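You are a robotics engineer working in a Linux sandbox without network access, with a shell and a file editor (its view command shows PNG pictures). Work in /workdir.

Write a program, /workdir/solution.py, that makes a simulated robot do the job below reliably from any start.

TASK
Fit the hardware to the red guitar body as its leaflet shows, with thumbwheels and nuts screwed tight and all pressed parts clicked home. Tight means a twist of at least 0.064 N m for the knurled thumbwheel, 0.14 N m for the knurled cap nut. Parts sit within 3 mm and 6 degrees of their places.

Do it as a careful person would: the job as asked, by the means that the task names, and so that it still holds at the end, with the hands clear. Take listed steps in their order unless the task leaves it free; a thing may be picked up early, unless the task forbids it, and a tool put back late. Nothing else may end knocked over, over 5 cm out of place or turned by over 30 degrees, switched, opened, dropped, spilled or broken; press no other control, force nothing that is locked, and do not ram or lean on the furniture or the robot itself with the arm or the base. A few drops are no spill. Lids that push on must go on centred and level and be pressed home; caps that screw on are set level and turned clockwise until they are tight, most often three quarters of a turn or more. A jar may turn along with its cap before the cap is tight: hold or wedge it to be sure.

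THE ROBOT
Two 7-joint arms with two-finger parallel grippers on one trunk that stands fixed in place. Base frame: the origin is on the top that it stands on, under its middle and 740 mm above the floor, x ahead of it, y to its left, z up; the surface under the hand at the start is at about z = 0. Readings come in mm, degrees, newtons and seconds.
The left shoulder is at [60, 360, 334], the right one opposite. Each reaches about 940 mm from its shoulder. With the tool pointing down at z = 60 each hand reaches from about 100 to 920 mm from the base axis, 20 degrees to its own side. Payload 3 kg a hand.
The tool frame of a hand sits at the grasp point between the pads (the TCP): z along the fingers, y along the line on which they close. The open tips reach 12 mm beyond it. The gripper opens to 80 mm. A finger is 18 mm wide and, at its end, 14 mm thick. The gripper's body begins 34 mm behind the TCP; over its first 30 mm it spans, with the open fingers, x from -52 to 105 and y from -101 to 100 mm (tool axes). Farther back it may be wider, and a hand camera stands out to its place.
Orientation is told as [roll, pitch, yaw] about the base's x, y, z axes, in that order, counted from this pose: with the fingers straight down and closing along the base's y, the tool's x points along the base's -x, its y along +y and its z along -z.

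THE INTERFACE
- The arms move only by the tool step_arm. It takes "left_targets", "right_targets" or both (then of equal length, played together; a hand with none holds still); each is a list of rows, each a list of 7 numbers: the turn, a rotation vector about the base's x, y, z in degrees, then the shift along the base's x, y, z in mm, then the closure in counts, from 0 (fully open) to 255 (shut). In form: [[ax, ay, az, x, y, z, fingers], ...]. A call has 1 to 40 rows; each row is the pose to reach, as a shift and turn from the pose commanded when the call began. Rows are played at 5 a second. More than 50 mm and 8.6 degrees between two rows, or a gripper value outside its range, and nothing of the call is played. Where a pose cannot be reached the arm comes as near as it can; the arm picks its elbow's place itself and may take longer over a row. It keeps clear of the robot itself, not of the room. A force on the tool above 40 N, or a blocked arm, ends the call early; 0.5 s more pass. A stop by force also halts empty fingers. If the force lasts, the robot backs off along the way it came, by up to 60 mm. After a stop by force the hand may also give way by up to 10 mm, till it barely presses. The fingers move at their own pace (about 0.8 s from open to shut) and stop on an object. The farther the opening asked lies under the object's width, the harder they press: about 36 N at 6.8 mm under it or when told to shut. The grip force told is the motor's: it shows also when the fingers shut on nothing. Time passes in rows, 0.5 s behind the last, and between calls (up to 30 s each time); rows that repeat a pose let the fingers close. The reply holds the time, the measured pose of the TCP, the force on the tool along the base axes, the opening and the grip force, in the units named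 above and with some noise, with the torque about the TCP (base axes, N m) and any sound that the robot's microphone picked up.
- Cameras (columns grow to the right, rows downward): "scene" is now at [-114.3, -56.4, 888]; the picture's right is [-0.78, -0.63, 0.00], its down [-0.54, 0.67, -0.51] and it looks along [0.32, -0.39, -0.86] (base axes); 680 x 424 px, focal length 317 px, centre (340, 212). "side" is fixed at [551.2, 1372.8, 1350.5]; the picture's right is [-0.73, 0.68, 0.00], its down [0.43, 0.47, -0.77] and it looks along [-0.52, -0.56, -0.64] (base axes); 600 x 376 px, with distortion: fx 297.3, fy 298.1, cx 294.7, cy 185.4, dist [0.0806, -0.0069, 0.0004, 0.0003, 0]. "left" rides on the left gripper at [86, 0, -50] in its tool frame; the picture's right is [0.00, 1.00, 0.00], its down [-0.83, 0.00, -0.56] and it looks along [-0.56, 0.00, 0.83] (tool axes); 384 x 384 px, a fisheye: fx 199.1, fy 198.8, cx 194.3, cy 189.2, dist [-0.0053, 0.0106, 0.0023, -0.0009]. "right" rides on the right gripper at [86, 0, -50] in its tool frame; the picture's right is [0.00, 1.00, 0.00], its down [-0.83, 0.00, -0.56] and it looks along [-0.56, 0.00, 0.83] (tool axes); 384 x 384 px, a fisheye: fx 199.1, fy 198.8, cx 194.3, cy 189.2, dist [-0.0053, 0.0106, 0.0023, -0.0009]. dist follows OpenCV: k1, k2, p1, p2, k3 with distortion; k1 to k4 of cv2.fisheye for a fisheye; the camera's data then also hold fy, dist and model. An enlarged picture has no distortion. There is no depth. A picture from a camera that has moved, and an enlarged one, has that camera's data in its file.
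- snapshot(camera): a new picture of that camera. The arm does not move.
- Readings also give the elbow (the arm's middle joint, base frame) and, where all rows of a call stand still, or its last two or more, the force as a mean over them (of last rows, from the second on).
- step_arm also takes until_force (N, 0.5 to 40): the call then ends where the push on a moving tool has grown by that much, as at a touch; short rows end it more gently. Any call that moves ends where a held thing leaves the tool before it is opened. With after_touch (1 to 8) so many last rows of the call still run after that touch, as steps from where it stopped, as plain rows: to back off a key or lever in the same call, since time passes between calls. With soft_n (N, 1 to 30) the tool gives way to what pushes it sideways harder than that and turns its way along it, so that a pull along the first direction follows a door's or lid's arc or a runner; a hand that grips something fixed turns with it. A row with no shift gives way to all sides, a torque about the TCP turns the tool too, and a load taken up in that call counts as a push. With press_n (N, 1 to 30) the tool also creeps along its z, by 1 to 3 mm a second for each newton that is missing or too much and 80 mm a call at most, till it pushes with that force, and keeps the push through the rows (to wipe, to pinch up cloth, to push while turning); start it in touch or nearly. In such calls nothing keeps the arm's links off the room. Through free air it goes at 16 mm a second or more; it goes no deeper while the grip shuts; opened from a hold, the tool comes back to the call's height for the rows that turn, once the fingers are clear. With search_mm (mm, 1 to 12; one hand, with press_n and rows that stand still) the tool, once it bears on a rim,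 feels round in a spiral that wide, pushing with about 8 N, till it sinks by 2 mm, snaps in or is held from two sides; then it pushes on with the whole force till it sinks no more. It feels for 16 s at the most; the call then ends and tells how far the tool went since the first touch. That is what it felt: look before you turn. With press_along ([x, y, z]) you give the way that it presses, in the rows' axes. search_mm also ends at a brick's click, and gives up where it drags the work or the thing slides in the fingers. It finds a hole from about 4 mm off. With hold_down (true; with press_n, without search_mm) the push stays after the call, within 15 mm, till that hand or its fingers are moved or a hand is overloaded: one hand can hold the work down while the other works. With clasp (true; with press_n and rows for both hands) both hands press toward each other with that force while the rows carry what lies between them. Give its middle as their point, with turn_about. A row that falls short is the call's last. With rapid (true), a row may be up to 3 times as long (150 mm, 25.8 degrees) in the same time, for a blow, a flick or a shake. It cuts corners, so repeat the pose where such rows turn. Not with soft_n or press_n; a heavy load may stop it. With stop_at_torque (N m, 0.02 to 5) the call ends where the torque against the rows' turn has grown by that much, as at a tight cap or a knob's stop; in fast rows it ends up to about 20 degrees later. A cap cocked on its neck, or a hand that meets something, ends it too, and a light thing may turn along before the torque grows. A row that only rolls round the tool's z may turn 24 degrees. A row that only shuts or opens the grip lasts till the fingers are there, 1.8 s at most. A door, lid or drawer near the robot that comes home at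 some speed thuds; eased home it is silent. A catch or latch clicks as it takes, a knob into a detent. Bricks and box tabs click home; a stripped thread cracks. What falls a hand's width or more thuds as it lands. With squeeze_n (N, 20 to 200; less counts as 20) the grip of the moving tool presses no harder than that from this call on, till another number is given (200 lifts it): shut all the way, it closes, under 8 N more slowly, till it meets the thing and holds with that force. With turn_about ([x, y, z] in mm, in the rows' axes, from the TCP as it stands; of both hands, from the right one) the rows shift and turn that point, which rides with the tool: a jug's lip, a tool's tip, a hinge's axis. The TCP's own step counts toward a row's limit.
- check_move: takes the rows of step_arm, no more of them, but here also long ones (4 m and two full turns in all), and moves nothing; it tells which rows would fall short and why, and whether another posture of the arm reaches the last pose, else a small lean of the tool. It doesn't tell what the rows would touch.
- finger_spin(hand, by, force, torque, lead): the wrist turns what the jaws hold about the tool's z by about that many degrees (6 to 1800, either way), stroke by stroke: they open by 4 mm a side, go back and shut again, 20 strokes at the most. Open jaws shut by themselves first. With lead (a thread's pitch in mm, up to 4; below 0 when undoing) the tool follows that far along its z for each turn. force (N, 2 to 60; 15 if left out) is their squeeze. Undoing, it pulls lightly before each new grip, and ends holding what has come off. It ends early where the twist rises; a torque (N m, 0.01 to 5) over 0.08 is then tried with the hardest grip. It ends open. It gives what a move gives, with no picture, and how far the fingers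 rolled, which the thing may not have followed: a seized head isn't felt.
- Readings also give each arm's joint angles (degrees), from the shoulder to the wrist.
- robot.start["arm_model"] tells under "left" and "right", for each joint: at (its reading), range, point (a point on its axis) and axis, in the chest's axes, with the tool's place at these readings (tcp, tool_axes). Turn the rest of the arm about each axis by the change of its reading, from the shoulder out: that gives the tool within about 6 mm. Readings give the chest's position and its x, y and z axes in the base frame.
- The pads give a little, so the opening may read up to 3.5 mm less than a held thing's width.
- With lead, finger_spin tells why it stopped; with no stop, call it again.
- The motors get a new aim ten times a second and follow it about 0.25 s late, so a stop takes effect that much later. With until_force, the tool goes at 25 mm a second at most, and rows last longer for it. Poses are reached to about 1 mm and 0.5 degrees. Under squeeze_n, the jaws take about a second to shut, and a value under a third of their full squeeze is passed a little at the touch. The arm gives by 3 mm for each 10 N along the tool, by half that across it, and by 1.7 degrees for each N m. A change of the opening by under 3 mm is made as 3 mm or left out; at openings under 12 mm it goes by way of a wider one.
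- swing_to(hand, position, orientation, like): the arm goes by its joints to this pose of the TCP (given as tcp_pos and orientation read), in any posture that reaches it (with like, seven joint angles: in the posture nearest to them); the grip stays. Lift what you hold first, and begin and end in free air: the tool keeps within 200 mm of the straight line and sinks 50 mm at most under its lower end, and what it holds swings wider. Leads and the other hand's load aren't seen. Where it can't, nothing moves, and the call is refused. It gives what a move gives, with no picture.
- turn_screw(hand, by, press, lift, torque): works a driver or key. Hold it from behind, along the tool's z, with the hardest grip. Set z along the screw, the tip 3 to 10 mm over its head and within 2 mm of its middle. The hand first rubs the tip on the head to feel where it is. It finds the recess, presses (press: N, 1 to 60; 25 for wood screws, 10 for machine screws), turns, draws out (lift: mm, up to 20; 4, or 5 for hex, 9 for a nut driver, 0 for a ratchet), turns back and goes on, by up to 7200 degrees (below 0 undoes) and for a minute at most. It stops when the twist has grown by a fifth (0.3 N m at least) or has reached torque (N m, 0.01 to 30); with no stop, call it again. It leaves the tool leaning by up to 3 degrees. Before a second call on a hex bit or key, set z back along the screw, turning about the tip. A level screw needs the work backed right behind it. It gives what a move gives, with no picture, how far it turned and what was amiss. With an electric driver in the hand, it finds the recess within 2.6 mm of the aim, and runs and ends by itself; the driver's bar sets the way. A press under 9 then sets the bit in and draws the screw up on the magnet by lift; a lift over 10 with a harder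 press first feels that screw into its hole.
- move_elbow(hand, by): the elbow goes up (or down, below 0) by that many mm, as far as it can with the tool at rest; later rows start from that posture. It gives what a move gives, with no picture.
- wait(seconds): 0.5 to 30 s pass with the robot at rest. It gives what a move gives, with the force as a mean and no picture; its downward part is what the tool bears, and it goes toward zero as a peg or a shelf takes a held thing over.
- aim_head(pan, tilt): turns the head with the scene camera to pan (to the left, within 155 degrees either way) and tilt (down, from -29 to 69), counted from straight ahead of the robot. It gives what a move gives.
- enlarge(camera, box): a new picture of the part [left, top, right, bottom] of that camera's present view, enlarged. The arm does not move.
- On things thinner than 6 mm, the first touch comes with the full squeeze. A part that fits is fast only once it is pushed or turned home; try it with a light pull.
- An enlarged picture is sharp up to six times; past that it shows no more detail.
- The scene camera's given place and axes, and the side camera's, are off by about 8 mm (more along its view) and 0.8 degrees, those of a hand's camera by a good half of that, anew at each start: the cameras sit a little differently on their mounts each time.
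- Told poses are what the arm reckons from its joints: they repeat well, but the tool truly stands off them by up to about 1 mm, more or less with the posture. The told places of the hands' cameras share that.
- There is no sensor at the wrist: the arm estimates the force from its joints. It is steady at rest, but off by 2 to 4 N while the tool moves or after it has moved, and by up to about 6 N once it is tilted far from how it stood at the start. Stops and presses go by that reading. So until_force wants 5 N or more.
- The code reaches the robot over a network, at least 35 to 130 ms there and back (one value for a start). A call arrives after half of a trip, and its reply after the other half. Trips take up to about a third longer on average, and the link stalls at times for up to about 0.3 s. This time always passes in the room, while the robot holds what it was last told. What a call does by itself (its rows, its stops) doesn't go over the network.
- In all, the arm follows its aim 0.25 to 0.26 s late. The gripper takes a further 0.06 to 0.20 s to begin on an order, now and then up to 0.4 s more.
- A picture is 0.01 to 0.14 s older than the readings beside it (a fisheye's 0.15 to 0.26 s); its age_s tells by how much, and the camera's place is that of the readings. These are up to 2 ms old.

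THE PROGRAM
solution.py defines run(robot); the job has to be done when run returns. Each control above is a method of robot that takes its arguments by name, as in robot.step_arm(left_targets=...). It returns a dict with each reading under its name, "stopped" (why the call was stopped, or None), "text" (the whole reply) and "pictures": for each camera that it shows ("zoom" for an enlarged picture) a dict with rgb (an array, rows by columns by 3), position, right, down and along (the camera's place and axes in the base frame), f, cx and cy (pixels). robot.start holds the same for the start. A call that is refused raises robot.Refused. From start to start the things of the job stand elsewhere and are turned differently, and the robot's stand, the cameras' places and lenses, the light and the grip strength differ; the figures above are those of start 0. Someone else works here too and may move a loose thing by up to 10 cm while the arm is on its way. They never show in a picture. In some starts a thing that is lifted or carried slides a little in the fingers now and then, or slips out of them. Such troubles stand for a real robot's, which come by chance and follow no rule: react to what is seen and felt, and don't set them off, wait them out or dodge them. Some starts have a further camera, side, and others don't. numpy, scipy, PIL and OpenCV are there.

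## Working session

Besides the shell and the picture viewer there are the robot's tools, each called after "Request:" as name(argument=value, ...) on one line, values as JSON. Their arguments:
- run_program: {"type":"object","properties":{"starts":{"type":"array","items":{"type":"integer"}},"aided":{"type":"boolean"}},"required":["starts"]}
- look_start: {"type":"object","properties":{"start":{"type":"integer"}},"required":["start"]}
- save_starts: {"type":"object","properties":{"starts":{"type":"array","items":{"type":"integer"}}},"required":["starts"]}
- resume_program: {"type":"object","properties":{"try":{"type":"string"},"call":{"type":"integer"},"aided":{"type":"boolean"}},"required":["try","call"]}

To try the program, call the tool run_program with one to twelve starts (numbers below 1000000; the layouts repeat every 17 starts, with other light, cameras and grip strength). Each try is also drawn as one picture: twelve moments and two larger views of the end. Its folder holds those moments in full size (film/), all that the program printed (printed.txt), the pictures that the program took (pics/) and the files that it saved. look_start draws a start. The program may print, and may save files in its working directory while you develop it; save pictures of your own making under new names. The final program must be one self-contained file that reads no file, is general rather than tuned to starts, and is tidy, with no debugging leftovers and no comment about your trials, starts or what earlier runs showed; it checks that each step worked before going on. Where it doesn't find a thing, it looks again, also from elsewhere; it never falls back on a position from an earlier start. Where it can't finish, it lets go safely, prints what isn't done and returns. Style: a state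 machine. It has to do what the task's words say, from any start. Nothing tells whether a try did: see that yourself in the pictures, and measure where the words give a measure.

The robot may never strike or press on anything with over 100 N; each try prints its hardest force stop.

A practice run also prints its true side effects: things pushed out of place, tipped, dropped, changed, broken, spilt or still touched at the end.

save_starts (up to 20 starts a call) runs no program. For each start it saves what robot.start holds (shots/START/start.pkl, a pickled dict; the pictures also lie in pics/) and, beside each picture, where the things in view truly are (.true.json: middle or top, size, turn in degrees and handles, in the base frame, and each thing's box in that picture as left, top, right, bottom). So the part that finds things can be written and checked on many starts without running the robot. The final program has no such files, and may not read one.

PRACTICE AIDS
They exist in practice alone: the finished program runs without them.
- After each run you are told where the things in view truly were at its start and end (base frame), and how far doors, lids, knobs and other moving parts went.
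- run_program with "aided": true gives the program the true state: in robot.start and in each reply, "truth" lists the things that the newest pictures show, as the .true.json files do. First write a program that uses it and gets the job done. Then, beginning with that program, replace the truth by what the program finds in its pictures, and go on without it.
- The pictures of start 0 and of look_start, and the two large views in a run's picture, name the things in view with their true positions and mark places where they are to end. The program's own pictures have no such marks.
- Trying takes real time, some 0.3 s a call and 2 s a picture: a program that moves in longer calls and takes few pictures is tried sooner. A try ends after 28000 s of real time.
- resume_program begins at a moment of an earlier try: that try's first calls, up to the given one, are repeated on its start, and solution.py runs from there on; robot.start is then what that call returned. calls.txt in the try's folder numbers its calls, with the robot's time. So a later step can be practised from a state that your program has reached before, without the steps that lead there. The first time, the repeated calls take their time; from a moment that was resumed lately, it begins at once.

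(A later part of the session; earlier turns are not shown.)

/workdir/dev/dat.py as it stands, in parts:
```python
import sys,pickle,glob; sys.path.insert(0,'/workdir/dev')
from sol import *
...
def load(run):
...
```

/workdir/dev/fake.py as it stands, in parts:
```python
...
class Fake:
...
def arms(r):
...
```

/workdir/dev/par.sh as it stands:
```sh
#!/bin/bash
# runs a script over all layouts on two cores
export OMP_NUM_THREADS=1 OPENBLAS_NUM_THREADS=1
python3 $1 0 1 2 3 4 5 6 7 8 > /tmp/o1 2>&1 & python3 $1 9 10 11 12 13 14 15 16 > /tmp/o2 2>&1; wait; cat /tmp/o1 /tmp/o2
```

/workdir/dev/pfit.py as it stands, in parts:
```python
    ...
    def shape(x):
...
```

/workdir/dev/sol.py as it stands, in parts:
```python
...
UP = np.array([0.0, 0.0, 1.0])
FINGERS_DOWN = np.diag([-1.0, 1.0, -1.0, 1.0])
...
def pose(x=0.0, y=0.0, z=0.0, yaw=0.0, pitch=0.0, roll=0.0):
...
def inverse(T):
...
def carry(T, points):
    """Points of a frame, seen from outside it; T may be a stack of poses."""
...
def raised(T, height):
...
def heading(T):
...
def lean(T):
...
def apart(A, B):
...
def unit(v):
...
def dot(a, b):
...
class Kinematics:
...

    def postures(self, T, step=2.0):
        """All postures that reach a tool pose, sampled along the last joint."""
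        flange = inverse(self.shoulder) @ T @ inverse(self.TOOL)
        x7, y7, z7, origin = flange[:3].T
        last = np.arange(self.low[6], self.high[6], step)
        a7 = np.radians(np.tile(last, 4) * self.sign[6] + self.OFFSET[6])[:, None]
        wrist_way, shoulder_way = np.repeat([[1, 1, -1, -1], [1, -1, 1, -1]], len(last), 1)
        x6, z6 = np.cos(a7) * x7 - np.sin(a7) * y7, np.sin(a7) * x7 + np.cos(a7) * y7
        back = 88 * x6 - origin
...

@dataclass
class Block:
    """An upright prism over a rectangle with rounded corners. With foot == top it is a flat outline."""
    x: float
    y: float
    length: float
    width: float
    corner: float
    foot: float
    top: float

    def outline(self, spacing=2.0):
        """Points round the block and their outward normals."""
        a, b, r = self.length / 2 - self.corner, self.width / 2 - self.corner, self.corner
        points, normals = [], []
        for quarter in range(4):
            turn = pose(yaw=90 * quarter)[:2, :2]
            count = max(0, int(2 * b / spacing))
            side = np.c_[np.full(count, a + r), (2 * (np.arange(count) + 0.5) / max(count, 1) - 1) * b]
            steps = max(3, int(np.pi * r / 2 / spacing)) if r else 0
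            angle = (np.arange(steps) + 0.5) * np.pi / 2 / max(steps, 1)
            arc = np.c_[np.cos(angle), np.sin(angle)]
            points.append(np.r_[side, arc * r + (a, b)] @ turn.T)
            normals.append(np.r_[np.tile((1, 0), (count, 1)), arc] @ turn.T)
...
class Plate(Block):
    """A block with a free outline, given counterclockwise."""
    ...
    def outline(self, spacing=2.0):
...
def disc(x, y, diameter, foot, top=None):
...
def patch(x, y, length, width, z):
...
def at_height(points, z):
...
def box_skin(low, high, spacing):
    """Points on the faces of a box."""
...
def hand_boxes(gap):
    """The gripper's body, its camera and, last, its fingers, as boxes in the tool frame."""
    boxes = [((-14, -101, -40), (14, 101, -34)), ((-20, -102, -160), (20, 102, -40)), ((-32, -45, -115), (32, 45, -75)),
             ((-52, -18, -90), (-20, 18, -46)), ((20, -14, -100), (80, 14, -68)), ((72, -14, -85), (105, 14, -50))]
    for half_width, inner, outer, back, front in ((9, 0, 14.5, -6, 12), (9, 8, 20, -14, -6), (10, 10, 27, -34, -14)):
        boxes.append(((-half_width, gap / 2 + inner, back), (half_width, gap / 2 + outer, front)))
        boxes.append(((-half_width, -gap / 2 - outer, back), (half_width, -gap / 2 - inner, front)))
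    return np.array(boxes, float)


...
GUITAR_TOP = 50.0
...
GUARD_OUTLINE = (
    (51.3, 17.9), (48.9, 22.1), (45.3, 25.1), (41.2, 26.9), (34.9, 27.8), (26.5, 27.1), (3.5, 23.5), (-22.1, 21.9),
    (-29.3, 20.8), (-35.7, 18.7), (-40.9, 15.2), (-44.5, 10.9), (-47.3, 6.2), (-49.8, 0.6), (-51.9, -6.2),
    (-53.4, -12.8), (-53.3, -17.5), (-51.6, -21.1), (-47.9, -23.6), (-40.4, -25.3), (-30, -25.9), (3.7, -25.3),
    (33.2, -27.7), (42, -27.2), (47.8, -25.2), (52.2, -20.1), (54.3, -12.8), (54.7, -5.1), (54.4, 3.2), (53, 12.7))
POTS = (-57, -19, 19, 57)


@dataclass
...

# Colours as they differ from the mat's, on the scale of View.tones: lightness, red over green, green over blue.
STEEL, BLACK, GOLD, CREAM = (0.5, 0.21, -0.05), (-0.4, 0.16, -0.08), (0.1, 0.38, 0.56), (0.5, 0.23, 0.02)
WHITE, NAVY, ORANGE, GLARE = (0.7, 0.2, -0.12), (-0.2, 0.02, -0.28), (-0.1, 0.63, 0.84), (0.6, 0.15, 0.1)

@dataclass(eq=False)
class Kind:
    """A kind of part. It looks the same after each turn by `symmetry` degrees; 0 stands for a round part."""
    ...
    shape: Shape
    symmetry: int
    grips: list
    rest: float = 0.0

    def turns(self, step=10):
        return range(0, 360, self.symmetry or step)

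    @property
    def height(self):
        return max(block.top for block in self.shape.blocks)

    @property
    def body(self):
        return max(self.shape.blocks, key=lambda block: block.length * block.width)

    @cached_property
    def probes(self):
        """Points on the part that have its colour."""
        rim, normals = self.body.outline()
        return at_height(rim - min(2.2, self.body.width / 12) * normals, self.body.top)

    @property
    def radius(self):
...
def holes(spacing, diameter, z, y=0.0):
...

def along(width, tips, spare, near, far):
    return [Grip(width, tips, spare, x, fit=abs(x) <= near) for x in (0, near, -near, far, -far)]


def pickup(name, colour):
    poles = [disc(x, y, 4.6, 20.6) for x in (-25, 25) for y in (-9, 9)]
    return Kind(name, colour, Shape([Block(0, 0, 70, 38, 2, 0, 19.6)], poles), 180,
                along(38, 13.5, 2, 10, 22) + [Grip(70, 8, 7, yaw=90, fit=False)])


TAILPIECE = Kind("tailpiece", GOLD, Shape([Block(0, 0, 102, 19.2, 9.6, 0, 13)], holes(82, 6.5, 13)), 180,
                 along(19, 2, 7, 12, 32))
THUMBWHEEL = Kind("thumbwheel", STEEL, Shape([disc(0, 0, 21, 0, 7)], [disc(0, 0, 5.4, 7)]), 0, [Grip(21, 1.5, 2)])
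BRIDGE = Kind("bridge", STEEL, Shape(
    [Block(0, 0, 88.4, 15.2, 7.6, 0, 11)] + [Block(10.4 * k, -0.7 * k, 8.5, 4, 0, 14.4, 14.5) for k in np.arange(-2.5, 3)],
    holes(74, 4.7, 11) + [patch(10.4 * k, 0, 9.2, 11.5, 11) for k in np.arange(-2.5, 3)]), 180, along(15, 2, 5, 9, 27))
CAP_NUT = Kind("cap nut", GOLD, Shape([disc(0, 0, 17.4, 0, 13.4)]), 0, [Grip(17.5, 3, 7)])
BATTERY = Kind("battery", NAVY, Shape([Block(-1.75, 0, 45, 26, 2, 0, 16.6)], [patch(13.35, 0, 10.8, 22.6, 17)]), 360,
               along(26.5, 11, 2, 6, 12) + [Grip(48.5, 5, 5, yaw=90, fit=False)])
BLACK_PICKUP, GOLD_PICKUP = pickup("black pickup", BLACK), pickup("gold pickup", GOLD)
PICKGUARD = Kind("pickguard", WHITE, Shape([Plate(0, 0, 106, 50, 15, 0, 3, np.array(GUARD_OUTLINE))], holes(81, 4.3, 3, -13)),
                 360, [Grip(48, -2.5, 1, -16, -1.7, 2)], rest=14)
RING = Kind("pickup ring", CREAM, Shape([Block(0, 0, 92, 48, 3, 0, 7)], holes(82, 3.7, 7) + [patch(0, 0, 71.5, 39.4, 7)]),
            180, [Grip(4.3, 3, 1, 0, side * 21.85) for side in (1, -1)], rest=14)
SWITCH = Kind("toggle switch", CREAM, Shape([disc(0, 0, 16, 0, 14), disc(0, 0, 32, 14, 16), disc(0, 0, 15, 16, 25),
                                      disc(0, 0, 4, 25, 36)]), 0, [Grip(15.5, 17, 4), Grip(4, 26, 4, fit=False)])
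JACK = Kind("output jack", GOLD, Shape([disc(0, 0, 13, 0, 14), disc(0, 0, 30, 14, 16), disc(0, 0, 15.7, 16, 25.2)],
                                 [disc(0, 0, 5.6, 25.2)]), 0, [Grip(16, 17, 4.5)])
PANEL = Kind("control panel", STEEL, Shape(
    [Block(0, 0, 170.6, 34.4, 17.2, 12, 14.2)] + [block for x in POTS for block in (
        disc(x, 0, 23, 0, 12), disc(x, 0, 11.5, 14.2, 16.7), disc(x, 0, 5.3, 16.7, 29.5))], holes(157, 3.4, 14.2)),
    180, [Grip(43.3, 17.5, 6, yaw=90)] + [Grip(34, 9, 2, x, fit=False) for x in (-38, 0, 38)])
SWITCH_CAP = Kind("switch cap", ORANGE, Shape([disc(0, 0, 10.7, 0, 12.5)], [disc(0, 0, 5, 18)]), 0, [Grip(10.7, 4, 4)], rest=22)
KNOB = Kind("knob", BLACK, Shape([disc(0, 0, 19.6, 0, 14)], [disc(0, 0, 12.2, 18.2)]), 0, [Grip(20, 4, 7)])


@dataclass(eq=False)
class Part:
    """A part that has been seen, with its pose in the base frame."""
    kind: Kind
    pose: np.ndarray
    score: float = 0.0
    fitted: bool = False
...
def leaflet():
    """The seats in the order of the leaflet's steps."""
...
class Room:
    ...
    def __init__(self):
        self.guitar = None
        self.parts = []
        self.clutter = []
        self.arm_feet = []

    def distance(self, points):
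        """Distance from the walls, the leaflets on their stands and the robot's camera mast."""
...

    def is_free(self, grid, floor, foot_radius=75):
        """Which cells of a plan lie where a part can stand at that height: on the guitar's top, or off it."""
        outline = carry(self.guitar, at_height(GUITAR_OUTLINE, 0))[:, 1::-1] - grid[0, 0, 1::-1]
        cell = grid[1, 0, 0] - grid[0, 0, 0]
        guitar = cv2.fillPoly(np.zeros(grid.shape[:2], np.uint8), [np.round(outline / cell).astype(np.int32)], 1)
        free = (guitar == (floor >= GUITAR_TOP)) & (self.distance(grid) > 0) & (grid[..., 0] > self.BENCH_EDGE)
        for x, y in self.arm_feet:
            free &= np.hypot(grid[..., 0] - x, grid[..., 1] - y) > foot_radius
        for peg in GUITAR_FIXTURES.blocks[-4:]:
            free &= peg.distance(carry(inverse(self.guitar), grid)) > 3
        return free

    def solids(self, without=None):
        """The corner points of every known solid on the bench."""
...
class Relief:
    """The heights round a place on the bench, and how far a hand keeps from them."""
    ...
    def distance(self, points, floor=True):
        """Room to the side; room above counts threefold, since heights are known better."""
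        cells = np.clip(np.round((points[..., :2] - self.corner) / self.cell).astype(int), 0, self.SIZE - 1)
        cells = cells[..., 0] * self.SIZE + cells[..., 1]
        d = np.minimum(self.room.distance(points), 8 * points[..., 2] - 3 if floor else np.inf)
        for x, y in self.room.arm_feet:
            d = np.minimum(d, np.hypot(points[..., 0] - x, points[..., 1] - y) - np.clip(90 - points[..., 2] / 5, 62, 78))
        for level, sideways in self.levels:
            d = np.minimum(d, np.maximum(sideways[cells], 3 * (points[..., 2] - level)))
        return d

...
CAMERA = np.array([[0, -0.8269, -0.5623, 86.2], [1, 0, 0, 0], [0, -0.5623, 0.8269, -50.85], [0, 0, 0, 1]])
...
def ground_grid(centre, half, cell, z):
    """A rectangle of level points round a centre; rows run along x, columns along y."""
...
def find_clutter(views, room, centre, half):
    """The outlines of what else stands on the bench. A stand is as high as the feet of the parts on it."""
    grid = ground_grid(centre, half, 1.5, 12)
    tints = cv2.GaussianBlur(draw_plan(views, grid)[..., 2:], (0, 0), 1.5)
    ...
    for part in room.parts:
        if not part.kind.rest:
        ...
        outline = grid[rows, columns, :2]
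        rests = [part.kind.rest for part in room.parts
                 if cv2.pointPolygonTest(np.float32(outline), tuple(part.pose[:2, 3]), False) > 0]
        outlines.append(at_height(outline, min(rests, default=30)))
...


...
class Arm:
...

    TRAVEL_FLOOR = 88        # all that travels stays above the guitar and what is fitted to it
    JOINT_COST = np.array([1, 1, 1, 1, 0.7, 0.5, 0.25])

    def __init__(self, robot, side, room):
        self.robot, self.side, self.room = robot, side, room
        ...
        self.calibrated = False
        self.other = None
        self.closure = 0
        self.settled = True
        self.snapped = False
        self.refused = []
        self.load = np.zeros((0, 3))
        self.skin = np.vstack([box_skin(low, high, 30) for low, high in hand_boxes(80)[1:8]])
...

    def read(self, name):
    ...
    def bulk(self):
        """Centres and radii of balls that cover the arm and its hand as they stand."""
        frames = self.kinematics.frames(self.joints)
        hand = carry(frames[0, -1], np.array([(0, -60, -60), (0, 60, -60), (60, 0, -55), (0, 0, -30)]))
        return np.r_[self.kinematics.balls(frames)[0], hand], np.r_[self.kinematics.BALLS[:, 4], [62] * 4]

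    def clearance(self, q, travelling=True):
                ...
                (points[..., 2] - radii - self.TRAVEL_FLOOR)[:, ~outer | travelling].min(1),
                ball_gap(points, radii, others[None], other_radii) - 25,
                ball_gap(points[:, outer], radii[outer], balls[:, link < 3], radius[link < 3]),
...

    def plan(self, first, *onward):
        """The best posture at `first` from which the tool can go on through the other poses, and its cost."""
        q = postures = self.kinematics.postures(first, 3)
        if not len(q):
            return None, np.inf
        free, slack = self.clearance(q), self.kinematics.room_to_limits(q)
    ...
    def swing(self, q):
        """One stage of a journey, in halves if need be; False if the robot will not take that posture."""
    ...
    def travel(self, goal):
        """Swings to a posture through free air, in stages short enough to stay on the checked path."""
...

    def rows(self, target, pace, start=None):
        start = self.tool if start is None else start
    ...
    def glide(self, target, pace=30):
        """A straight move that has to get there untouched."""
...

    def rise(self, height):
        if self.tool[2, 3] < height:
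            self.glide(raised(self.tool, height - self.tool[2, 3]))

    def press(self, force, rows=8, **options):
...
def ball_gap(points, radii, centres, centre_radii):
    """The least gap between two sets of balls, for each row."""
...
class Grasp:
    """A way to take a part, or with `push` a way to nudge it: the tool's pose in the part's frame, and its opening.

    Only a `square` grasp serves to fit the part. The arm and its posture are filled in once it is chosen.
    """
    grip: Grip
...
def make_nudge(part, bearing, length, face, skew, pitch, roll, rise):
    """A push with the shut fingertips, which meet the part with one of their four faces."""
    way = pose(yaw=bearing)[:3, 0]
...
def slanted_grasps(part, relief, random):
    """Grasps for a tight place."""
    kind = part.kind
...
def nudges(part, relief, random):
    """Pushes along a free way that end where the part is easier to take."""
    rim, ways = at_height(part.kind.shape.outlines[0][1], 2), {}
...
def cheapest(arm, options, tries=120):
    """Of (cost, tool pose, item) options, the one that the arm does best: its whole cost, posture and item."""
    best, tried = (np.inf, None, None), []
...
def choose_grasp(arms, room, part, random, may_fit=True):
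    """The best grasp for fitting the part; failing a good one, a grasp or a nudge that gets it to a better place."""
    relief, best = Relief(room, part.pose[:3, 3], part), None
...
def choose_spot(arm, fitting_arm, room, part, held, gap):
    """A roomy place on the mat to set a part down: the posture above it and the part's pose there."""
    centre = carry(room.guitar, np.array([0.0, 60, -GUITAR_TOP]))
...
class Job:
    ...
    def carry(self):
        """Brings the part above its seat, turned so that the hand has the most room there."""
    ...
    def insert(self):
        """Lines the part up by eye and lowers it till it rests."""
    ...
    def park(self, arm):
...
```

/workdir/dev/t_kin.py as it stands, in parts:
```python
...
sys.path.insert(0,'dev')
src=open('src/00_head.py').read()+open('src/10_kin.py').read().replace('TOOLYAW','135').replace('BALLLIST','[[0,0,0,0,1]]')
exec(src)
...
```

```bash
cd /workdir && cp -r src src_v1 && python3 - <<'E'
def sub(p,a,b,n=1):
    s=open(p).read(); assert s.count(a)>=1,(p,a); open(p,'w').write(s.replace(a,b) if n==0 else s.replace(a,b,n))
# hand model
sub('src/20_shape.py','''    boxes = [((-14, -101, -40), (14, 101, -34)), ((-20, -102, -160), (20, 102, -40)), ((-32, -45, -115), (32, 45, -75)),
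             ((-52, -18, -90), (-20, 18, -46)), ((20, -14, -100), (80, 14, -68)), ((72, -14, -85), (105, 14, -50))]
''','''    boxes = [((-14, -93, -40), (14, 93, -34)), ((-20, -102, -160), (20, 102, -40)), ((-32, -45, -115), (32, 45, -75)),
             ((-52, -18, -90), (-20, 18, -45)), ((20, -14, -100), (105, 14, -58)), ((72, -14, -85), (95, 14, -48.7))]
''')
sub('src/20_shape.py','''@dataclass
class Shape:''','''@cache
def hand_skin(gap):
    """Points on the fingers, and on those faces of the hand and the wrist that may meet something."""
    boxes = hand_boxes(gap)
    body = [box_skin(np.maximum(low, (-200, -200, high[2] - 25)), high, 13) for low, high in boxes[:-6]]
    wrist = [at_height(disc(0, 0, 100, 0).outline(15)[0], z) for z in (-110, -160, -210)]
    return np.vstack([box_skin(low, high, 5) for low, high in boxes[-6:]]), np.vstack(body + wrist)


@dataclass
class Shape:''')
p='src/25_parts.py'; s=open(p).read()
a=s.index('@dataclass\nclass Grip:'); b=s.index('# Colours as they')
s=s[:a]+'''@dataclass
class Grip:
    """Two faces of a part that the pads can take, `width` apart; on a round part their `length` is 0.

    To fit the part, the fingertips go to the height `tips`, up to `near` mm from the faces' middle.
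    A grip without that height serves only to move the part.
    """
    width: float
    length: float
    foot: float
    top: float
    tips: float = None
    near: float = 0.0
    frame: np.ndarray = field(default_factory=pose)

    @cached_property
    def face(self):
        """Points midway between the two faces."""
        return np.array([(x, 0, z) for x in np.linspace(-0.5, 0.5, 1 + int(self.length / 3)) * self.length
                         for z in np.linspace(self.foot, self.top, 5)])


'''+s[b:]
a=s.index('def along('); b=s.index('@dataclass(eq=False)\nclass Part:')
s=s[:a]+'''def pickup(name, colour):
    poles = [disc(x, y, 4.6, 20.6) for x in (-25, 25) for y in (-9, 9)]
    return Kind(name, colour, Shape([Block(0, 0, 70, 38, 2, 0, 19.6)], poles), 180,
                [Grip(38, 66, 0, 19.6, 13.5, 10), Grip(70, 34, 0, 19.6, frame=pose(yaw=90))])


TAILPIECE = Kind("tailpiece", GOLD, Shape([Block(0, 0, 102, 19.2, 9.6, 0, 13)], holes(82, 6.5, 13)), 180,
                 [Grip(19, 82, 0, 13, 2, 12)])
THUMBWHEEL = Kind("thumbwheel", STEEL, Shape([disc(0, 0, 21, 0, 7)], [disc(0, 0, 5.4, 7)]), 0, [Grip(21, 0, 0, 7, 1.5)])
BRIDGE = Kind("bridge", STEEL, Shape(
    [Block(0, 0, 88.4, 15.2, 7.6, 0, 11)] + [Block(10.4 * k, -0.7 * k, 8.5, 4, 0, 14.4, 14.5) for k in SADDLES],
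    holes(74, 4.7, 11) + [patch(10.4 * k, 0, 9.2, 11.5, 11) for k in SADDLES]), 180, [Grip(15, 73, 0, 11, 2, 9)])
CAP_NUT = Kind("cap nut", GOLD, Shape([disc(0, 0, 17.4, 0, 13.4)]), 0, [Grip(17.5, 0, 0, 13.4, 3)])
BATTERY = Kind("battery", NAVY, Shape([Block(-1.75, 0, 45, 26, 2, 0, 16.6)], [patch(13.35, 0, 10.8, 22.6, 17)]), 360,
               [Grip(26.5, 42, 0, 17, 11, 6), Grip(48.5, 25, 0, 17, frame=pose(yaw=90))])
BLACK_PICKUP, GOLD_PICKUP = pickup("black pickup", BLACK), pickup("gold pickup", GOLD)
PICKGUARD = Kind("pickguard", WHITE,
                 Shape([Plate(0, 0, 106, 50, 15, 0, 3, np.array(GUARD_OUTLINE))], holes(81, 4.3, 3, -13)), 360,
                 [Grip(48, 6, -3, 3, -2.5, frame=pose(-16, -1.7, yaw=2))], rest=14)
RING = Kind("pickup ring", CREAM,
            Shape([Block(0, 0, 92, 48, 3, 0, 7)], holes(82, 3.7, 7) + [patch(0, 0, 71.5, 39.4, 7)]), 180,
            [Grip(4.3, 20, 0, 7, 3, frame=pose(y=side * 21.85)) for side in (1, -1)], rest=14)
SWITCH = Kind("toggle switch", CREAM,
              Shape([disc(0, 0, 16, 0, 14), disc(0, 0, 32, 14, 16), disc(0, 0, 15, 16, 25), disc(0, 0, 4, 25, 36)]), 0,
              [Grip(15.5, 0, 16, 25, 17), Grip(4, 0, 25, 36)])
JACK = Kind("output jack", GOLD,
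            Shape([disc(0, 0, 13, 0, 14), disc(0, 0, 30, 14, 16), disc(0, 0, 15.7, 16, 25.2)], [disc(0, 0, 5.6, 25.2)]), 0,
            [Grip(16, 0, 16, 25.2, 17)])
PANEL = Kind("control panel", STEEL, Shape(
    [Block(0, 0, 170.6, 34.4, 17.2, 12, 14.2)] + [block for x in POTS for block in (
        disc(x, 0, 23, 0, 12), disc(x, 0, 11.5, 14.2, 16.7), disc(x, 0, 5.3, 16.7, 29.5))], holes(157, 3.4, 14.2)), 180,
    [Grip(43.3, 0, 16.7, 29.5, 17.5, frame=pose(yaw=90)), Grip(34, 90, 4, 14.2)])
SWITCH_CAP = Kind("switch cap", ORANGE, Shape([disc(0, 0, 10.7, 0, 12.5)], [disc(0, 0, 5, 18)]), 0,
                  [Grip(10.7, 0, 0, 12.5, 4)], rest=22)
KNOB = Kind("knob", BLACK, Shape([disc(0, 0, 19.6, 0, 14)], [disc(0, 0, 12.2, 18.2)]), 0, [Grip(20, 0, 0, 14, 4)])


'''+s[b:]
s=s.replace("POTS = (-57, -19, 19, 57)\n","POTS = (-57, -19, 19, 57)\nSADDLES = np.arange(-2.5, 3)\n")
s=s.replace('''    @property
    def radius(self):
        return self.body.length / 2
''','''    @property
    def radius(self):
        return self.body.length / 2

    def distance(self, points):
        """Room to the side of the part or, counted threefold, above it."""
        return np.maximum(self.body.distance(points), 3 * (points[..., 2] - self.height))
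''')
open(p,'w').write(s)

p='src/30_room.py'; s=open(p).read()
a=s.index('        for x, y in self.room.arm_feet:\n            d = np.minimum(d, np.hypot')
s=s[:a]+'''        d = np.minimum(d, self.room.from_feet(points) + 20)
        for level, sideways in self.levels:
            d = np.minimum(d, np.maximum(sideways[cells], 3 * (points[..., 2] - level)))
        return d

    def clearance(self, tools, gap, part=None):
        """How far a hand with this opening keeps from everything, for each of a stack of tool poses.

        Of a part that it is to take, only the fingers may come near.
        """
        fingers, body = (carry(tools, points) for points in hand_skin(gap))
        gaps = [self.distance(fingers), self.distance(body), 4 * self.room.from_feet(body)]
        if part:
            gaps.append(part.kind.distance(carry(inverse(part.pose), body)))
        return np.concatenate(gaps, 1).min(1)
'''
s=s.replace('''    def is_free(self''','''    def from_feet(self, points):
        """Distance from the space round the arms' feet that the robot keeps its hands out of."""
        x, y = (points[..., axis, None] - np.array(self.arm_feet)[:, axis] for axis in (0, 1))
        return np.maximum(np.hypot(x, y) - 104.5, x - 100.5).min(-1)

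    def is_free(self''')
open(p,'w').write(s)
sub('src/45_search.py','''"""The outlines of what else stands on the bench. A stand is as high as the feet of the parts on it."""''','''"""The outlines of what else stands on the bench. A stand ends just under the parts that rest on it."""''')
sub('src/45_search.py','''        rests = [part.kind.rest for part in room.parts
''','''        rests = [part.kind.rest - 4.5 for part in room.parts
''')

# arm
p='src/50_arm.py'; s=open(p).read()
s=s.replace('''    JOINT_COST = np.array([1, 1, 1, 1, 0.7, 0.5, 0.25])
''','''    JOINT_COST = np.array([1, 1, 1, 1, 0.7, 0.5, 0.25])
    PARKED = {"right": (0, -45, 0, 95, 0, 90, 0), "left": (-62, -40, 0, 145, 0, 75, 0)}
''')
s=s.replace('''        self.other = None
''','''        self.other = None
        self.rest = self.joints      # how this arm stands while the other one works
        self.way = UP                # how the hand gets back up from where it works
''')
s=s.replace('''        """Centres and radii of balls that cover the arm and its hand as they stand."""
        frames = self.kinematics.frames(self.joints)
''','''        """Centres and radii of balls that cover the arm and its hand at rest."""
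        frames = self.kinematics.frames(self.rest)
''')
s=s.replace("ball_gap(points, radii, others[None], other_radii) - 25,","ball_gap(points, radii, others[None], other_radii) - (22 if travelling else 8),")
s=s.replace('''        q = postures = self.kinematics.postures(first, 3)
''','''        postures = self.kinematics.postures(first, 3)
        q = postures = postures[np.abs(postures[:, 4]) < 115]
''')
s=s.replace('''    def rise(self, height):
        if self.tool[2, 3] < height:
            self.glide(raised(self.tool, height - self.tool[2, 3]))
''','''    def rise(self, height):
        if self.tool[2, 3] < height:
            self.glide(pose(*(height - self.tool[2, 3]) * self.way) @ self.tool)
''')
s=s.replace('''    def rows(self, target''','''    def park(self):
        self.rest = np.array(self.PARKED[self.side], float)
        self.travel(self.rest)

    def rows(self, target''')
s=s.replace('''                self.refused = []
''','''                self.refused, self.way = [], UP
''')
open(p,'w').write(s)
sub('src/10_kin.py','''    def postures(self, T''','''    def reach(self, tools):
        """Roughly how far each of a stack of tool poses lies within the arm's reach, both near and far."""
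        to_shoulder = self.shoulder[:3, 3] - (tools @ inverse(self.TOOL))[:, :3, 3]
        square = dot(to_shoulder, to_shoulder)
        across = np.linalg.norm(np.cross(to_shoulder, tools[:, :3, 2]), axis=1)
        return np.minimum(708 - np.sqrt(square + 88 ** 2 - 176 * across), np.sqrt(square + 88 ** 2 - 140 * across) - 205)

    def postures(self, T''')
E
cat > src/60_grasp.py <<'E'


# ---------------------------------------------------------------------------------- choosing grasps

HOVER = 140      # the height of the TCP at which journeys begin and end


@dataclass
class Grasp:
    """A way to take a part, or with `push` a way to nudge it: the tool's pose in the part's frame, and its opening.

    Only a `square` grasp serves to fit the part. The arm and its posture are filled in once it is chosen.
    """
    grip: Grip
    tool: np.ndarray
    gap: float
    cost: float
    square: bool = False
    push: np.ndarray = None
    arm: Arm = None
    posture: np.ndarray = None


def way_out(room, tools):
    """The tool's shift for each mm that it rises: straight up, but near an arm's foot also outward, along the pads."""
    offsets = tools[..., None, :2, 3] - room.arm_feet
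    distances = np.linalg.norm(offsets, axis=-1, keepdims=True)
    outward = (offsets / distances * (distances < 270)).sum(-2)
    along = unit(tools[..., :2, 0])
    slope = np.maximum(0.35, dot(outward, tools[..., :2, 2]) / tools[..., 2, 2])
    sideways = (slope * dot(outward, along))[..., None] * along
    return np.concatenate([sideways, np.ones_like(sideways[..., :1])], -1)


def backed(room, tools, height):
    """Tool poses, drawn back on their way out by a height."""
    tools = tools.copy()
    tools[..., :3, 3] += np.asarray(height)[..., None] * way_out(room, tools)
    return tools


def way_in(room, tools):
    """The poses from the end of a journey down to the tool's pose."""
    return [backed(room, tools, np.maximum(HOVER - tools[..., 2, 3], 45)), backed(room, tools, 35), tools]


def crowding(clearance):
    return np.where(clearance > 0.5, 8, 60) * np.maximum(0, 6 - clearance) ** 2


def bite(grip, tool):
    """How far into the pads a grip's faces reach, for a tool pose in the grip's frame."""
    x, _, z = ((grip.face - tool[:3, 3]) @ tool[:3, :3]).T
    return np.minimum(9 - np.abs(x), 12 - z).max()


def make_grasp(grip, turn, x, tips, skew=0.0, pitch=0.0):
    """The grasp at a grip with the hand turned, shifted along the faces, skewed and pitched."""
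    height = tips + 4 * np.cos(np.radians(pitch)) + 9 * abs(np.sin(np.radians(pitch)))
    tool = pose(x, 0, height, yaw=skew, pitch=pitch) @ pose(z=8) @ FINGERS_DOWN
    span = (grip.width + 18 * abs(np.sin(np.radians(skew)))) / np.cos(np.radians(skew))
    cost = 2 * abs(x) + 0.08 * pitch ** 2 + 0.25 * skew ** 2 + 25 * max(0, 5.5 - bite(grip, tool)) ** 2.5
    return Grasp(grip, grip.frame @ pose(yaw=turn) @ tool, np.clip(span + 7, 14, 80), cost)


def make_nudge(kind, bearing, length, face, skew, pitch, roll, rise):
    """A push with the shut fingertips, which meet the part with one of their four faces."""
    way = pose(yaw=bearing)[:3, 0]
    tool = pose(yaw=bearing + 90 * round(face) + skew, pitch=pitch, roll=roll) @ FINGERS_DOWN
    fingers = carry(tool, box_skin(np.array((-9, -14.5, -2)), np.array((9, 14.5, 12)), 30))
    rim = kind.shape.outlines[0][1]
    tool[:3, 3] = ((rim @ way[:2]).min() - (fingers @ way).max() - 3) * way + (1.5 + rise - fingers[:, 2].min()) * UP
    cost = 0.1 * (pitch ** 2 + roll ** 2) + 0.25 * skew ** 2 + 10 * rise + length
    return Grasp(None, tool, 0, cost, push=(length + 3) * way)


def cheapest(arm, options, tries=60):
    """Of (cost, tool pose, item) options, the one that the arm does best: its whole cost, posture and item."""
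    best, tried = (np.inf, None, None), []
    for cost, tool, item in sorted(options, key=lambda option: option[0]):
        if cost + 40 > best[0] or len(tried) > tries:
            break
        if any(np.abs(tool - other)[:3, :3].max() < 0.06 and apart(tool, other) < 5 for other in tried):
            continue
        posture, effort = arm.plan(*way_in(arm.room, tool))
        tried.append(tool)
        if cost + effort < best[0]:
            best = cost + effort, posture, item
    return best


class Approach:
    """Finds the best way to get at a part among its surroundings."""

    def __init__(self, arms, room, part, random):
        self.arms, self.room, self.part, self.random = arms, room, part, random
        self.relief = Relief(room, part.pose[:3, 3], part)

    def choose(self):
        """The best grasp for fitting the part; failing a good one, a grasp or a nudge that gets it to a better place."""
        best, (right, left) = None, self.arms
        for surcharge, arm, draw in ((0, right, self.square), (250, right, self.slanted), (350, left, self.slanted),
                                     (600, right, self.nudges), (700, left, self.nudges)):
            if best and best.cost < surcharge + 100:
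                break
            options = [(grasp.cost, self.part.pose @ grasp.tool, grasp) for grasp in draw(arm) if grasp.cost < 1200]
            cost, posture, grasp = cheapest(arm, options)
            if grasp and (best is None or cost + surcharge < best.cost):
                best = replace(grasp, cost=cost + surcharge, arm=arm, posture=posture, square=not surcharge)
        return best

    def hardship(self, arms, tools, gap, part):
        """What tool poses cost for passing things narrowly, for being hard to reach and for having failed before."""
        hover, near, _ = way_in(self.room, tools)
        clearance = self.relief.clearance(tools, gap, part)
        slanted = np.linalg.norm(near[:, :2, 3] - tools[:, :2, 3], axis=1) > 1
        if slanted.any():
            passing = self.relief.clearance((tools + 0.7 * (near - tools))[slanted], gap)
            clearance[slanted] = np.minimum(clearance[slanted], passing)
        reach = np.max([np.minimum(arm.kinematics.reach(tools), arm.kinematics.reach(hover)) for arm in arms], 0)
        cost = crowding(clearance) + crowding(reach / 2)
        for failed in self.room.failed_grasps:
            if apart(failed, part.pose) < part.kind.radius + 30:
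                cost += 200 * np.exp(-np.square(tools - failed)[:, :3, :3].sum((1, 2)) / 0.1)
        return cost

    def weigh(self, arms, grasps, part):
        """Adds to each grasp's cost what its surroundings make it cost, also by hiding the part from the camera."""
        gaps, costs = np.ceil([grasp.gap for grasp in grasps]), np.zeros(len(grasps))
        tools = part.pose @ np.array([grasp.tool for grasp in grasps])
        for gap in np.unique(gaps):
            costs[gaps == gap] = self.hardship(arms, tools[gaps == gap], gap, part)
        top = carry(part.pose, part.kind.body.top * UP)
        eyes = (backed(self.room, tools, 40) @ CAMERA)[:, None, :3, 3]
        blind = self.relief.distance(top + np.arange(10, 90, 8)[:, None] * unit(eyes - top)).min(1) < 0
        for grasp, cost in zip(grasps, costs + 70 * blind):
            grasp.cost += cost
        return grasps

    def square(self, arm):
        """The grasps that serve to fit the part."""
        kind, lowest = self.part.kind, 0.9 - self.part.pose[2, 3]
        grasps = [make_grasp(grip, turn, x, max(grip.tips, lowest)) for grip in kind.grips if grip.tips is not None
                  for turn in range(0, 360, 180 if kind.symmetry else 10) for x in {0, grip.near, -grip.near}]
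        return self.weigh([arm], grasps, self.part)

    def breed(self, first, spread, make):
        """Draws values about the first ones, then again and again about the best so far; returns all that was made."""
        means, made, drawn = first, [], []
        for narrowing in (1, 0.4, 0.2, 0.1, 0.05, 0.025):
            values = means + narrowing * spread * self.random.normal(size=means.shape)
            made, drawn = made + make(values), drawn + list(values)
            means = np.array([drawn[k] for k in np.argsort([grasp.cost for grasp in made])[:25]] * 10)
        return made

    def slanted(self, arm):
        """Grasps for a tight place."""
        kind = self.part.kind

        def make(index, turn, x, rise, skew, pitch):
            grip = kind.grips[int(index)]
            tips = grip.foot + 1 + np.clip(rise, 0, 1) * (grip.top - grip.foot - 3)
            skew = np.clip(skew, -40, 40) * (grip.length > 0) * min(1, grip.length / grip.width)
            return make_grasp(grip, turn, x * (grip.length + 14), tips, skew, np.clip(pitch, -56, 56))

        first = np.array([(k % len(kind.grips), 180 * self.random.integers(2), 0, 0.3, 0, 0) for k in range(1000)])
        spread = np.array([0, 180 * (not kind.symmetry), 0.3, 0.4, 18, 25])
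        return self.breed(first, spread, lambda values: self.weigh([arm], [make(*row) for row in values], self.part))

    @cached_property
    def free_ways(self):
        """For each bearing and length that the part can slide, what it then costs to take it."""
        part, ways = self.part, {}
        rim = at_height(part.kind.shape.outlines[0][1], 2)
        grasps = [make_grasp(grip, turn, x * grip.length, grip.foot + 0.3 * (grip.top - grip.foot), pitch=pitch)
                  for grip in part.kind.grips for turn in range(0, 360, 180 if part.kind.symmetry else 30)
                  for x in ((0, 0.35, -0.35) if grip.length else (0,)) for pitch in (0, 14, -14, 30, -30)]
        for bearing, length in itertools.product(range(0, 360, 15), (15, 35, 65)):
            steps = part.pose @ pose(yaw=bearing) @ offsets(x=np.linspace(0, length, 9)) @ pose(yaw=-bearing)
            free = self.relief.distance(carry(steps, rim)).min(1)
            if free[1:].min() > min(free[0] - 0.5, 3):
                weighed = self.weigh(self.arms, [replace(grasp) for grasp in grasps], replace(part, pose=steps[-1]))
                ways[bearing, length] = 150 * np.log1p(min(grasp.cost for grasp in weighed) / 150)
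        return ways

    def nudges(self, arm):
        """Pushes along a free way that end where the part is easier to take."""
        part, ways = self.part, self.free_ways
        lift = max(0, part.kind.shape.blocks[0].top - 6)

        def make(values):
            nudges = [make_nudge(part.kind, *row[:3], *np.clip(row[3:], (-25, -40, -20, 0), (25, 40, 20, lift)))
                      for row in values]
            stages = [part.pose @ np.array([pose(*share * nudge.push) @ nudge.tool for nudge in nudges])
                      for share in (0, 0.33, 0.67, 1)]
            costs = np.max([self.hardship([arm], tools, 0, part if tools is stages[0] else None) for tools in stages], 0)
            for nudge, row, cost in zip(nudges, values, costs):
                nudge.cost += cost + ways[tuple(row[:2])]
            return nudges

        if not ways or part.kind.body.foot and not part.kind.symmetry:
            return []
        first = np.array([(*way, self.random.integers(4), 0, 0, 0, 0) for way in ways for _ in range(900 // len(ways))])
        return self.breed(first, np.array([0, 0, 0, 15, 18, 10, 0.6 * lift]), make)


def choose_spot(arm, fitting_arm, room, part, held, gap):
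    """A roomy place on the mat to set a part down: the posture above it and the part's pose there."""
    centre = carry(room.guitar, np.array([0.0, 60, -GUITAR_TOP]))
    relief, kind = Relief(room, centre, part, cell=2), part.kind
    spots = ground_grid(centre, (330, 420), 15, 1).reshape(-1, 3)
    room_around = np.minimum(relief.distance(spots, floor=False), room.distance(spots + 150 * UP) - 40) - kind.radius
    reach, own_reach = (np.linalg.norm(spots[:, :2] - one.foot, axis=1) for one in (fitting_arm, arm))
    costs = (3 * np.maximum(0, 75 - room_around) + 3 * np.maximum(0, np.abs(reach - 520) - 190)
             + 0.08 * np.linalg.norm(spots - part.pose[:3, 3], axis=1))
    costs[(room_around < 12) | (np.abs(own_reach - 520) > 240)] = np.inf
    square = make_grasp(kind.grips[0], 0, 0, max(kind.grips[0].tips, 1)).tool
    options, taken = [], []
    for k in np.argsort(costs)[:400]:
        if np.isfinite(costs[k]) and len(taken) < 14 and all(np.linalg.norm(spots[k] - spot) > 55 for spot in taken):
            taken.append(spots[k])
            poses = pose(*spots[k, :2]) @ offsets(yaw=range(0, 360, 30))
            clearance = np.minimum(relief.clearance(poses @ inverse(held), np.ceil(gap)),
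                                   relief.clearance(poses @ square, np.ceil(gap)))
            options += [(costs[k] + crowding(free - 4), T @ inverse(held), T) for T, free in zip(poses, clearance) if free > 1]
    return cheapest(arm, options)[1:]
E
python3 - <<'E'
def sub(p,a,b,n=1):
    s=open(p).read(); assert s.count(a)>=1,(p,a); open(p,'w').write(s.replace(a,b) if n==0 else s.replace(a,b,n))
sub('/workdir/src/30_room.py',"        self.arm_feet = []\n","        self.arm_feet = []\n        self.failed_grasps = []\n")
sub('/workdir/src/60_grasp.py',"            if apart(failed, part.pose) < part.kind.radius + 30:","            if apart(failed, self.part.pose) < self.part.kind.radius + 30:")
E
cat > dev/drawp.py <<'E'
# top view of a part's surroundings with the hand
import sys; sys.path.insert(0,'/workdir/dev')
from sol import *
def top(room,part,g=None,half=170,s=1.2,label=''):
    c=part.pose[:2,3]; n=int(2*half*s); im=np.full((n,n,3),255,np.uint8)
    def px(P): P=np.atleast_2d(P); return np.round(np.c_[(c[1]-P[:,1])*s+n/2,(c[0]-P[:,0])*s+n/2]).astype(np.int32)
    g0=np.stack(np.meshgrid(c[0]-(np.arange(n)-n/2)/s,c[1]-(np.arange(n)-n/2)/s,indexing='ij'),-1)
    for z,col in((160,(235,235,235)),(60,(200,200,200)),(20,(170,170,170))): im[room.distance(np.dstack([g0,np.full((n,n),z)]))<0]=col
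    im[room.from_feet(g0)<0]=(255,220,200)
    for S in room.solids(part): cv2.polylines(im,[px(S)],True,(0,0,200) if S[:,2].max()>45 else (0,130,0),1,cv2.LINE_AA)
    cv2.fillPoly(im,[px(carry(part.pose,at_height(part.kind.body.outline(2)[0],0)))],(0,200,255))
    if g is not None:
        for sh in ([0] if g.push is None else [0,1]):
            T=part.pose@(pose(*sh*g.push) if sh else np.eye(4))@g.tool
            B=hand_boxes(g.gap)
            for k,(lo,hi) in enumerate(B):
                if k in(0,3,5,6,7): cv2.polylines(im,[cv2.convexHull(px(carry(T,box_skin(np.r_[lo[:2],max(lo[2],hi[2]-10)],hi,300))))],True,(200,0,0) if not sh else (200,0,200),1,cv2.LINE_AA)
    cv2.putText(im,label,(3,14),0,0.42,(0,0,0),1,cv2.LINE_AA); return im
E
cat > dev/t16.py <<'E'
# the planner over whole layouts, in the leaflet's order
import sys,time; sys.path.insert(0,"/workdir/dev")
from dat import *
from fake import *
from drawp import top
import sol
cv2.setNumThreads(1); np.set_printoptions(precision=0)
def load_room(n):
    raw=pickle.load(open('dev/rooms/%d.raw'%n,'rb')); r=Fake(n); room,R,L=arms(r); K={k.name:k for k in vars(sol).values() if isinstance(k,Kind)}
    room.guitar=raw['G']; room.clutter=raw['clutter']; room.parts=[Part(K[k],T,s) for k,T,s in raw['parts']]
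    for A in(R,L): A.rest=np.array(A.PARKED[A.side],float); A.swing(A.rest)
    R.swing(R.plan(room.guitar@pose(0,0,90)@FINGERS_DOWN)[0])
    for p in room.parts: p.pose[2,3]=p.kind.rest
    return room,R,L
def describe(room,p,g):
    nm=p.kind.name.split()[-1]; xy='(%d,%d)'%tuple(p.pose[:2,3])
    if g is None: return 'NONE %s %s'%(nm,xy)
    b='' if g.push is not None else ' b%.1f'%max(bite(g.grip,inverse(g.grip.frame@pose(yaw=t))@g.tool) for t in([0] if p.kind.symmetry else [heading(g.tool@FINGERS_DOWN)]))
    return '%s%s %s%s c%d t%d cl%.1f%s'%(nm,xy,g.arm.side[0],'' if g.square else '-push%d'%np.linalg.norm(g.push) if g.push is not None else '-relay',g.cost,180-lean(g.tool),Relief(room,p.pose[:3,3],p).clearance((p.pose@g.tool)[None],np.ceil(g.gap),p)[0],b)
if __name__=='__main__':
  for n in map(int,sys.argv[1:]):
    room,R,L=load_room(n); rng=np.random.default_rng(0); t0=time.time(); out=[]; k=0
    for seat in leaflet():
        for it in range(4):
            opts=[(Approach((R,L),room,p,rng).choose(),p) for p in room.parts if p.kind is seat.kind and not p.fitted]
            if not opts: out.append('missing '+seat.kind.name); p=None; break
            g,p=min(opts,key=lambda o:o[0].cost if o[0] else 1e9); d=describe(room,p,g)
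            if g is None or g.cost>560 or g.push is not None: cv2.imwrite('pics/hard_%02d_%d.png'%(n,k),top(room,p,g,label='%d %s'%(n,d))); k+=1
            if g is None or not g.square or g.cost>300: out.append(d)
            if g is None or g.push is None: break
            p.pose=p.pose@pose(*g.push*(1-3/np.linalg.norm(g.push)))
        if p: p.pose=room.guitar@seat.pose; p.fitted=True
    print(n,'%.0fs'%(time.time()-t0),'; '.join(out),flush=True)
E
git status 2>/dev/null | head -1
cp dev/sol.py /tmp/sol_old.py; python3 - <<'E'
import sys,pickle; sys.path.insert(0,'/workdir/dev')
from sol import *
for n in range(17):
    room=pickle.load(open('/workdir/dev/rooms/%d.pkl'%n,'rb')); cl=[]
    for c in room.clutter:
        z=c[0,2]; h=cv2.convexHull(np.float32(c[:,:2]))[:,0]
        if h[:,0].max()>10: cl.append(at_height(h,z-4.5 if z<25 else z))
    parts=[(p.kind.name,p.pose,p.score) for p in room.parts]
    if n==1: parts=[p for p in parts if not(p[0]=='thumbwheel' and p[1][0,3]<0)]
    pickle.dump(dict(G=room.guitar,clutter=cl,parts=parts),open('/workdir/dev/rooms/%d.raw'%n,'wb'))
E
python3 dev/build.py; rm -f pics/hard_*; time dev/par.sh dev/t16.py
```

```text
0 26s thumbwheel(591,-739) r-relay c350 t5 cl5.5 b4.9; bridge(193,-526) r-relay c508 t10 cl5.8 b6.2; nut(421,-277) r-relay c304 t2 cl7.0 b4.5; battery(187,-374) l-relay c840 t12 cl5.3 b3.1; pickup(213,-176) r-relay c366 t22 cl52.3 b8.4; pickup(142,-46) r-relay c420 t6 cl22.6 b8.2
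1 11s tailpiece(158,-586) r-relay c408 t8 cl5.4 b5.1; missing thumbwheel; battery(281,-281) r-relay c408 t26 cl22.0 b8.2; pickup(673,-175) r-relay c502 t25 cl5.7 b5.7; jack(661,-736) r-relay c815 t33 cl0.7 b3.6
2 77s tailpiece(304,-389) r-relay c392 t10 cl5.8 b4.6; bridge(116,-473) r-push18 c1953 t40 cl9.0; NONE bridge (101,-473); nut(403,369) r-relay c345 t10 cl6.1 b4.8; pickup(144,-93) r-relay c434 t10 cl16.1 b8.1; switch(115,-247) l-relay c507 t29 cl9.2 b5.3; jack(257,-443) r-relay c464 t17 cl39.5 b6.2; knob(222,-302) l-relay c448 t2 cl6.1 b6.1; NONE knob (506,-305)
3 56s thumbwheel(500,-566) r-push18 c1614 t16 cl8.7; thumbwheel(510,-555) r-push18 c1593 t16 cl10.0; NONE thumbwheel (518,-542); nut(436,-181) r-relay c340 t0 cl3.6 b5.1; battery(182,-397) l-relay c890 t12 cl2.1 b3.5; pickup(200,-204) r-relay c408 t21 cl7.3 b5.7; jack(361,-606) r-relay c299 t7 cl5.3 b5.2; knob(342,-807) r-relay c351 t12 cl5.8 b7.6
Traceback (most recent call last):
  File "/workdir/dev/t16.py", line 22, in <module>
    room,R,L=load_room(n); rng=np.random.default_rng(0); t0=time.time(); out=[]; k=0
             ~~~~~~~~~^^^
  File "/workdir/dev/t16.py", line 12, in load_room
    R.swing(R.plan(room.guitar@pose(0,0,90)@FINGERS_DOWN)[0])
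    ~~~~~~~^^^^^^^^^^^^^^^^^^^^^^^^^^^^^^^^^^^^^^^^^^^^^^^^^^
  File "/workdir/dev/sol.py", line 1076, in swing
    T = self.kinematics.frames(q)[0, -1] @ FINGERS_DOWN
        ~~~~~~~~~~~~~~~~~~~~~~^^^
  File "/workdir/dev/sol.py", line 105, in frames
    angle = np.radians(np.atleast_2d(q) * self.sign + self.OFFSET)
                       ~~~~~~~~~~~~~~~~~^~~~~~~~~~~
TypeError: unsupported operand type(s) for *: 'NoneType' and 'int'
9 42s thumbwheel(230,-309) l-relay c453 t3 cl6.2 b5.0; thumbwheel(656,-629) r-relay c1064 t47 cl1.6 b2.6; bridge(277,-631) r-relay c351 t0 cl5.6 b5.0; nut(287,-199) r-relay c350 t19 cl6.2 b6.0; nut(507,-183) r-relay c618 t9 cl1.2 b3.9; pickup(97,-105) l-relay c461 t4 cl41.9 b8.3; knob(540,-637) r-relay c305 t12 cl10.8 b5.6; knob(510,-587) r-relay c333 t10 cl4.5 b4.9; knob(146,-541) r-relay c420 t23 cl6.0 b7.3
10 91s tailpiece(209,-244) l-relay c541 t5 cl5.4 b5.6; thumbwheel(494,-704) r-relay c376 t14 cl5.0 b4.8; thumbwheel(122,-550) r-relay c485 t19 cl5.1 b4.7; bridge(188,-395) r-push18 c1862 t38 cl5.4; NONE bridge (182,-382); nut(577,160) r-relay c364 t14 cl23.1 b6.8; battery(424,-85) r-relay c454 t3 cl5.5 b5.3; pickup(110,190) r-relay c418 t20 cl38.9 b7.5; knob(579,-534) r-relay c309 t8 cl6.2 b7.1; knob(250,-473) r-relay c424 t34 cl6.6 b5.6; knob(516,-462) r-push18 c1501 t27 cl5.7; NONE knob (512,-448)
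11 112s tailpiece(99,-186) l-relay c509 t6 cl10.0 b7.7; thumbwheel(205,-252) l-relay c426 t0 cl7.5 b5.6; thumbwheel(676,-354) r-relay c1103 t47 cl1.3 b2.5; bridge(186,-92) r-relay c418 t10 cl6.3 b5.9; nut(585,346) l-relay c432 t0 cl10.1 b8.8; pickup(156,251) r-relay c361 t17 cl12.4 b5.8; pickup(414,358) r-relay c326 t8 cl27.4 b8.3; panel(311,-402) r-relay c343 t16 cl31.5 b7.4; knob(230,-482) r-relay c566 t45 cl8.3 b5.9; knob(525,-260) r-push18 c1656 t23 cl5.5; knob(525,-245) r-push18 c1696 t21 cl8.0; NONE knob (512,-49); NONE knob (529,-231)
12 55s thumbwheel(646,-362) r-relay c375 t13 cl5.0 b4.8; thumbwheel(286,-404) r-relay c456 t16 cl5.0 b4.5; bridge(145,-236) l-relay c466 t6 cl14.0 b5.7; nut(398,114) r-relay c429 t1 cl2.0 b8.0; nut(503,137) r-relay c379 t11 cl3.4 b5.1; battery(63,231) r-relay c439 t21 cl16.4 b8.1; switch(206,-336) l-relay c449 t15 cl28.8 b6.4; knob(581,-322) r-relay c320 t15 cl5.8 b6.0; knob(327,-280) l-relay c554 t18 cl3.1 b5.0; NONE knob (515,63)
13 96s thumbwheel(210,-453) r-push18 c1771 t38 cl3.3; thumbwheel(206,-439) l-push38 c1595 t15 cl5.7; thumbwheel(189,-469) r-push18 c1552 t31 cl5.6; thumbwheel(189,-454) r-push18 c1748 t30 cl7.2; bridge(141,-544) r-relay c468 t28 cl11.2 b6.3; NONE nut (433,-289); pickup(225,-176) r-relay c395 t14 cl43.1 b7.8; knob(613,-730) r-relay c375 t8 cl11.4 b6.8
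14 67s tailpiece(116,-577) r-relay c415 t22 cl20.5 b7.6; thumbwheel(678,-628) r-push18 c1633 t16 cl11.0; NONE thumbwheel (689,-617); bridge(157,-463) r-relay c573 t46 cl13.2 b5.2; pickup(165,-236) l-relay c434 t10 cl11.3 b8.5; knob(666,-783) r-relay c440 t25 cl4.8 b5.3; NONE knob (522,-381)
15 59s tailpiece(59,-584) r-relay c501 t26 cl33.5 b5.6; thumbwheel(401,-812) r-relay c414 t21 cl5.0 b4.6; nut(503,-177) r-relay c495 t8 cl1.8 b5.0; battery(192,-323) l-relay c517 t8 cl6.3 b5.3; pickup(163,-194) r-relay c432 t25 cl7.1 b6.7; jack(692,-738) r-relay c432 t6 cl5.8 b7.1; knob(268,-569) r-relay c366 t12 cl6.5 b5.5; knob(663,-804) r-relay c539 t44 cl6.6 b5.0; knob(500,-562) r-push18 c1521 t18 cl7.0; NONE knob (511,-551)
16 56s thumbwheel(315,-915) r-relay c491 t26 cl6.6 b3.9; bridge(125,-588) r-relay c506 t24 cl7.7 b7.2; battery(230,-262) r-relay c406 t24 cl7.5 b5.4; pickup(208,-409) l-relay c703 t5 cl5.7 b5.5; pickup(125,-88) l-relay c425 t5 cl6.7 b8.7; NONE knob (401,-687)
real	9m38.122s
user	11m59.176s
sys	0m24.567s
```

```bash
cd /workdir && ls pics/hard_* | tr '\n' ' '; python3 dev/mont.py pics/m1.png 4 1 pics/hard_00_0.png pics/hard_01_0.png pics/hard_02_0.png pics/hard_02_2.png pics/hard_03_0.png pics/hard_09_0.png pics/hard_10_0.png pics/hard_10_2.png pics/hard_11_0.png pics/hard_11_2.png pics/hard_11_4.png pics/hard_12_0.png; python3 dev/mont.py pics/m2.png 4 1 pics/hard_13_0.png pics/hard_13_4.png pics/hard_14_0.png pics/hard_14_2.png pics/hard_14_3.png pics/hard_15_0.png pics/hard_16_0.png pics/hard_16_1.png
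```

```text
pics/hard_00_0.png pics/hard_01_0.png pics/hard_02_0.png pics/hard_02_1.png pics/hard_02_2.png pics/hard_03_0.png pics/hard_03_1.png pics/hard_03_2.png pics/hard_03_3.png pics/hard_09_0.png pics/hard_09_1.png pics/hard_10_0.png pics/hard_10_1.png pics/hard_10_2.png pics/hard_10_3.png pics/hard_11_0.png pics/hard_11_1.png pics/hard_11_2.png pics/hard_11_3.png pics/hard_11_4.png pics/hard_11_5.png pics/hard_12_0.png pics/hard_13_0.png pics/hard_13_1.png pics/hard_13_2.png pics/hard_13_3.png pics/hard_13_4.png pics/hard_14_0.png pics/hard_14_1.png pics/hard_14_2.png pics/hard_14_3.png pics/hard_15_0.png pics/hard_15_1.png pics/hard_16_0.png pics/hard_16_1.png 
```

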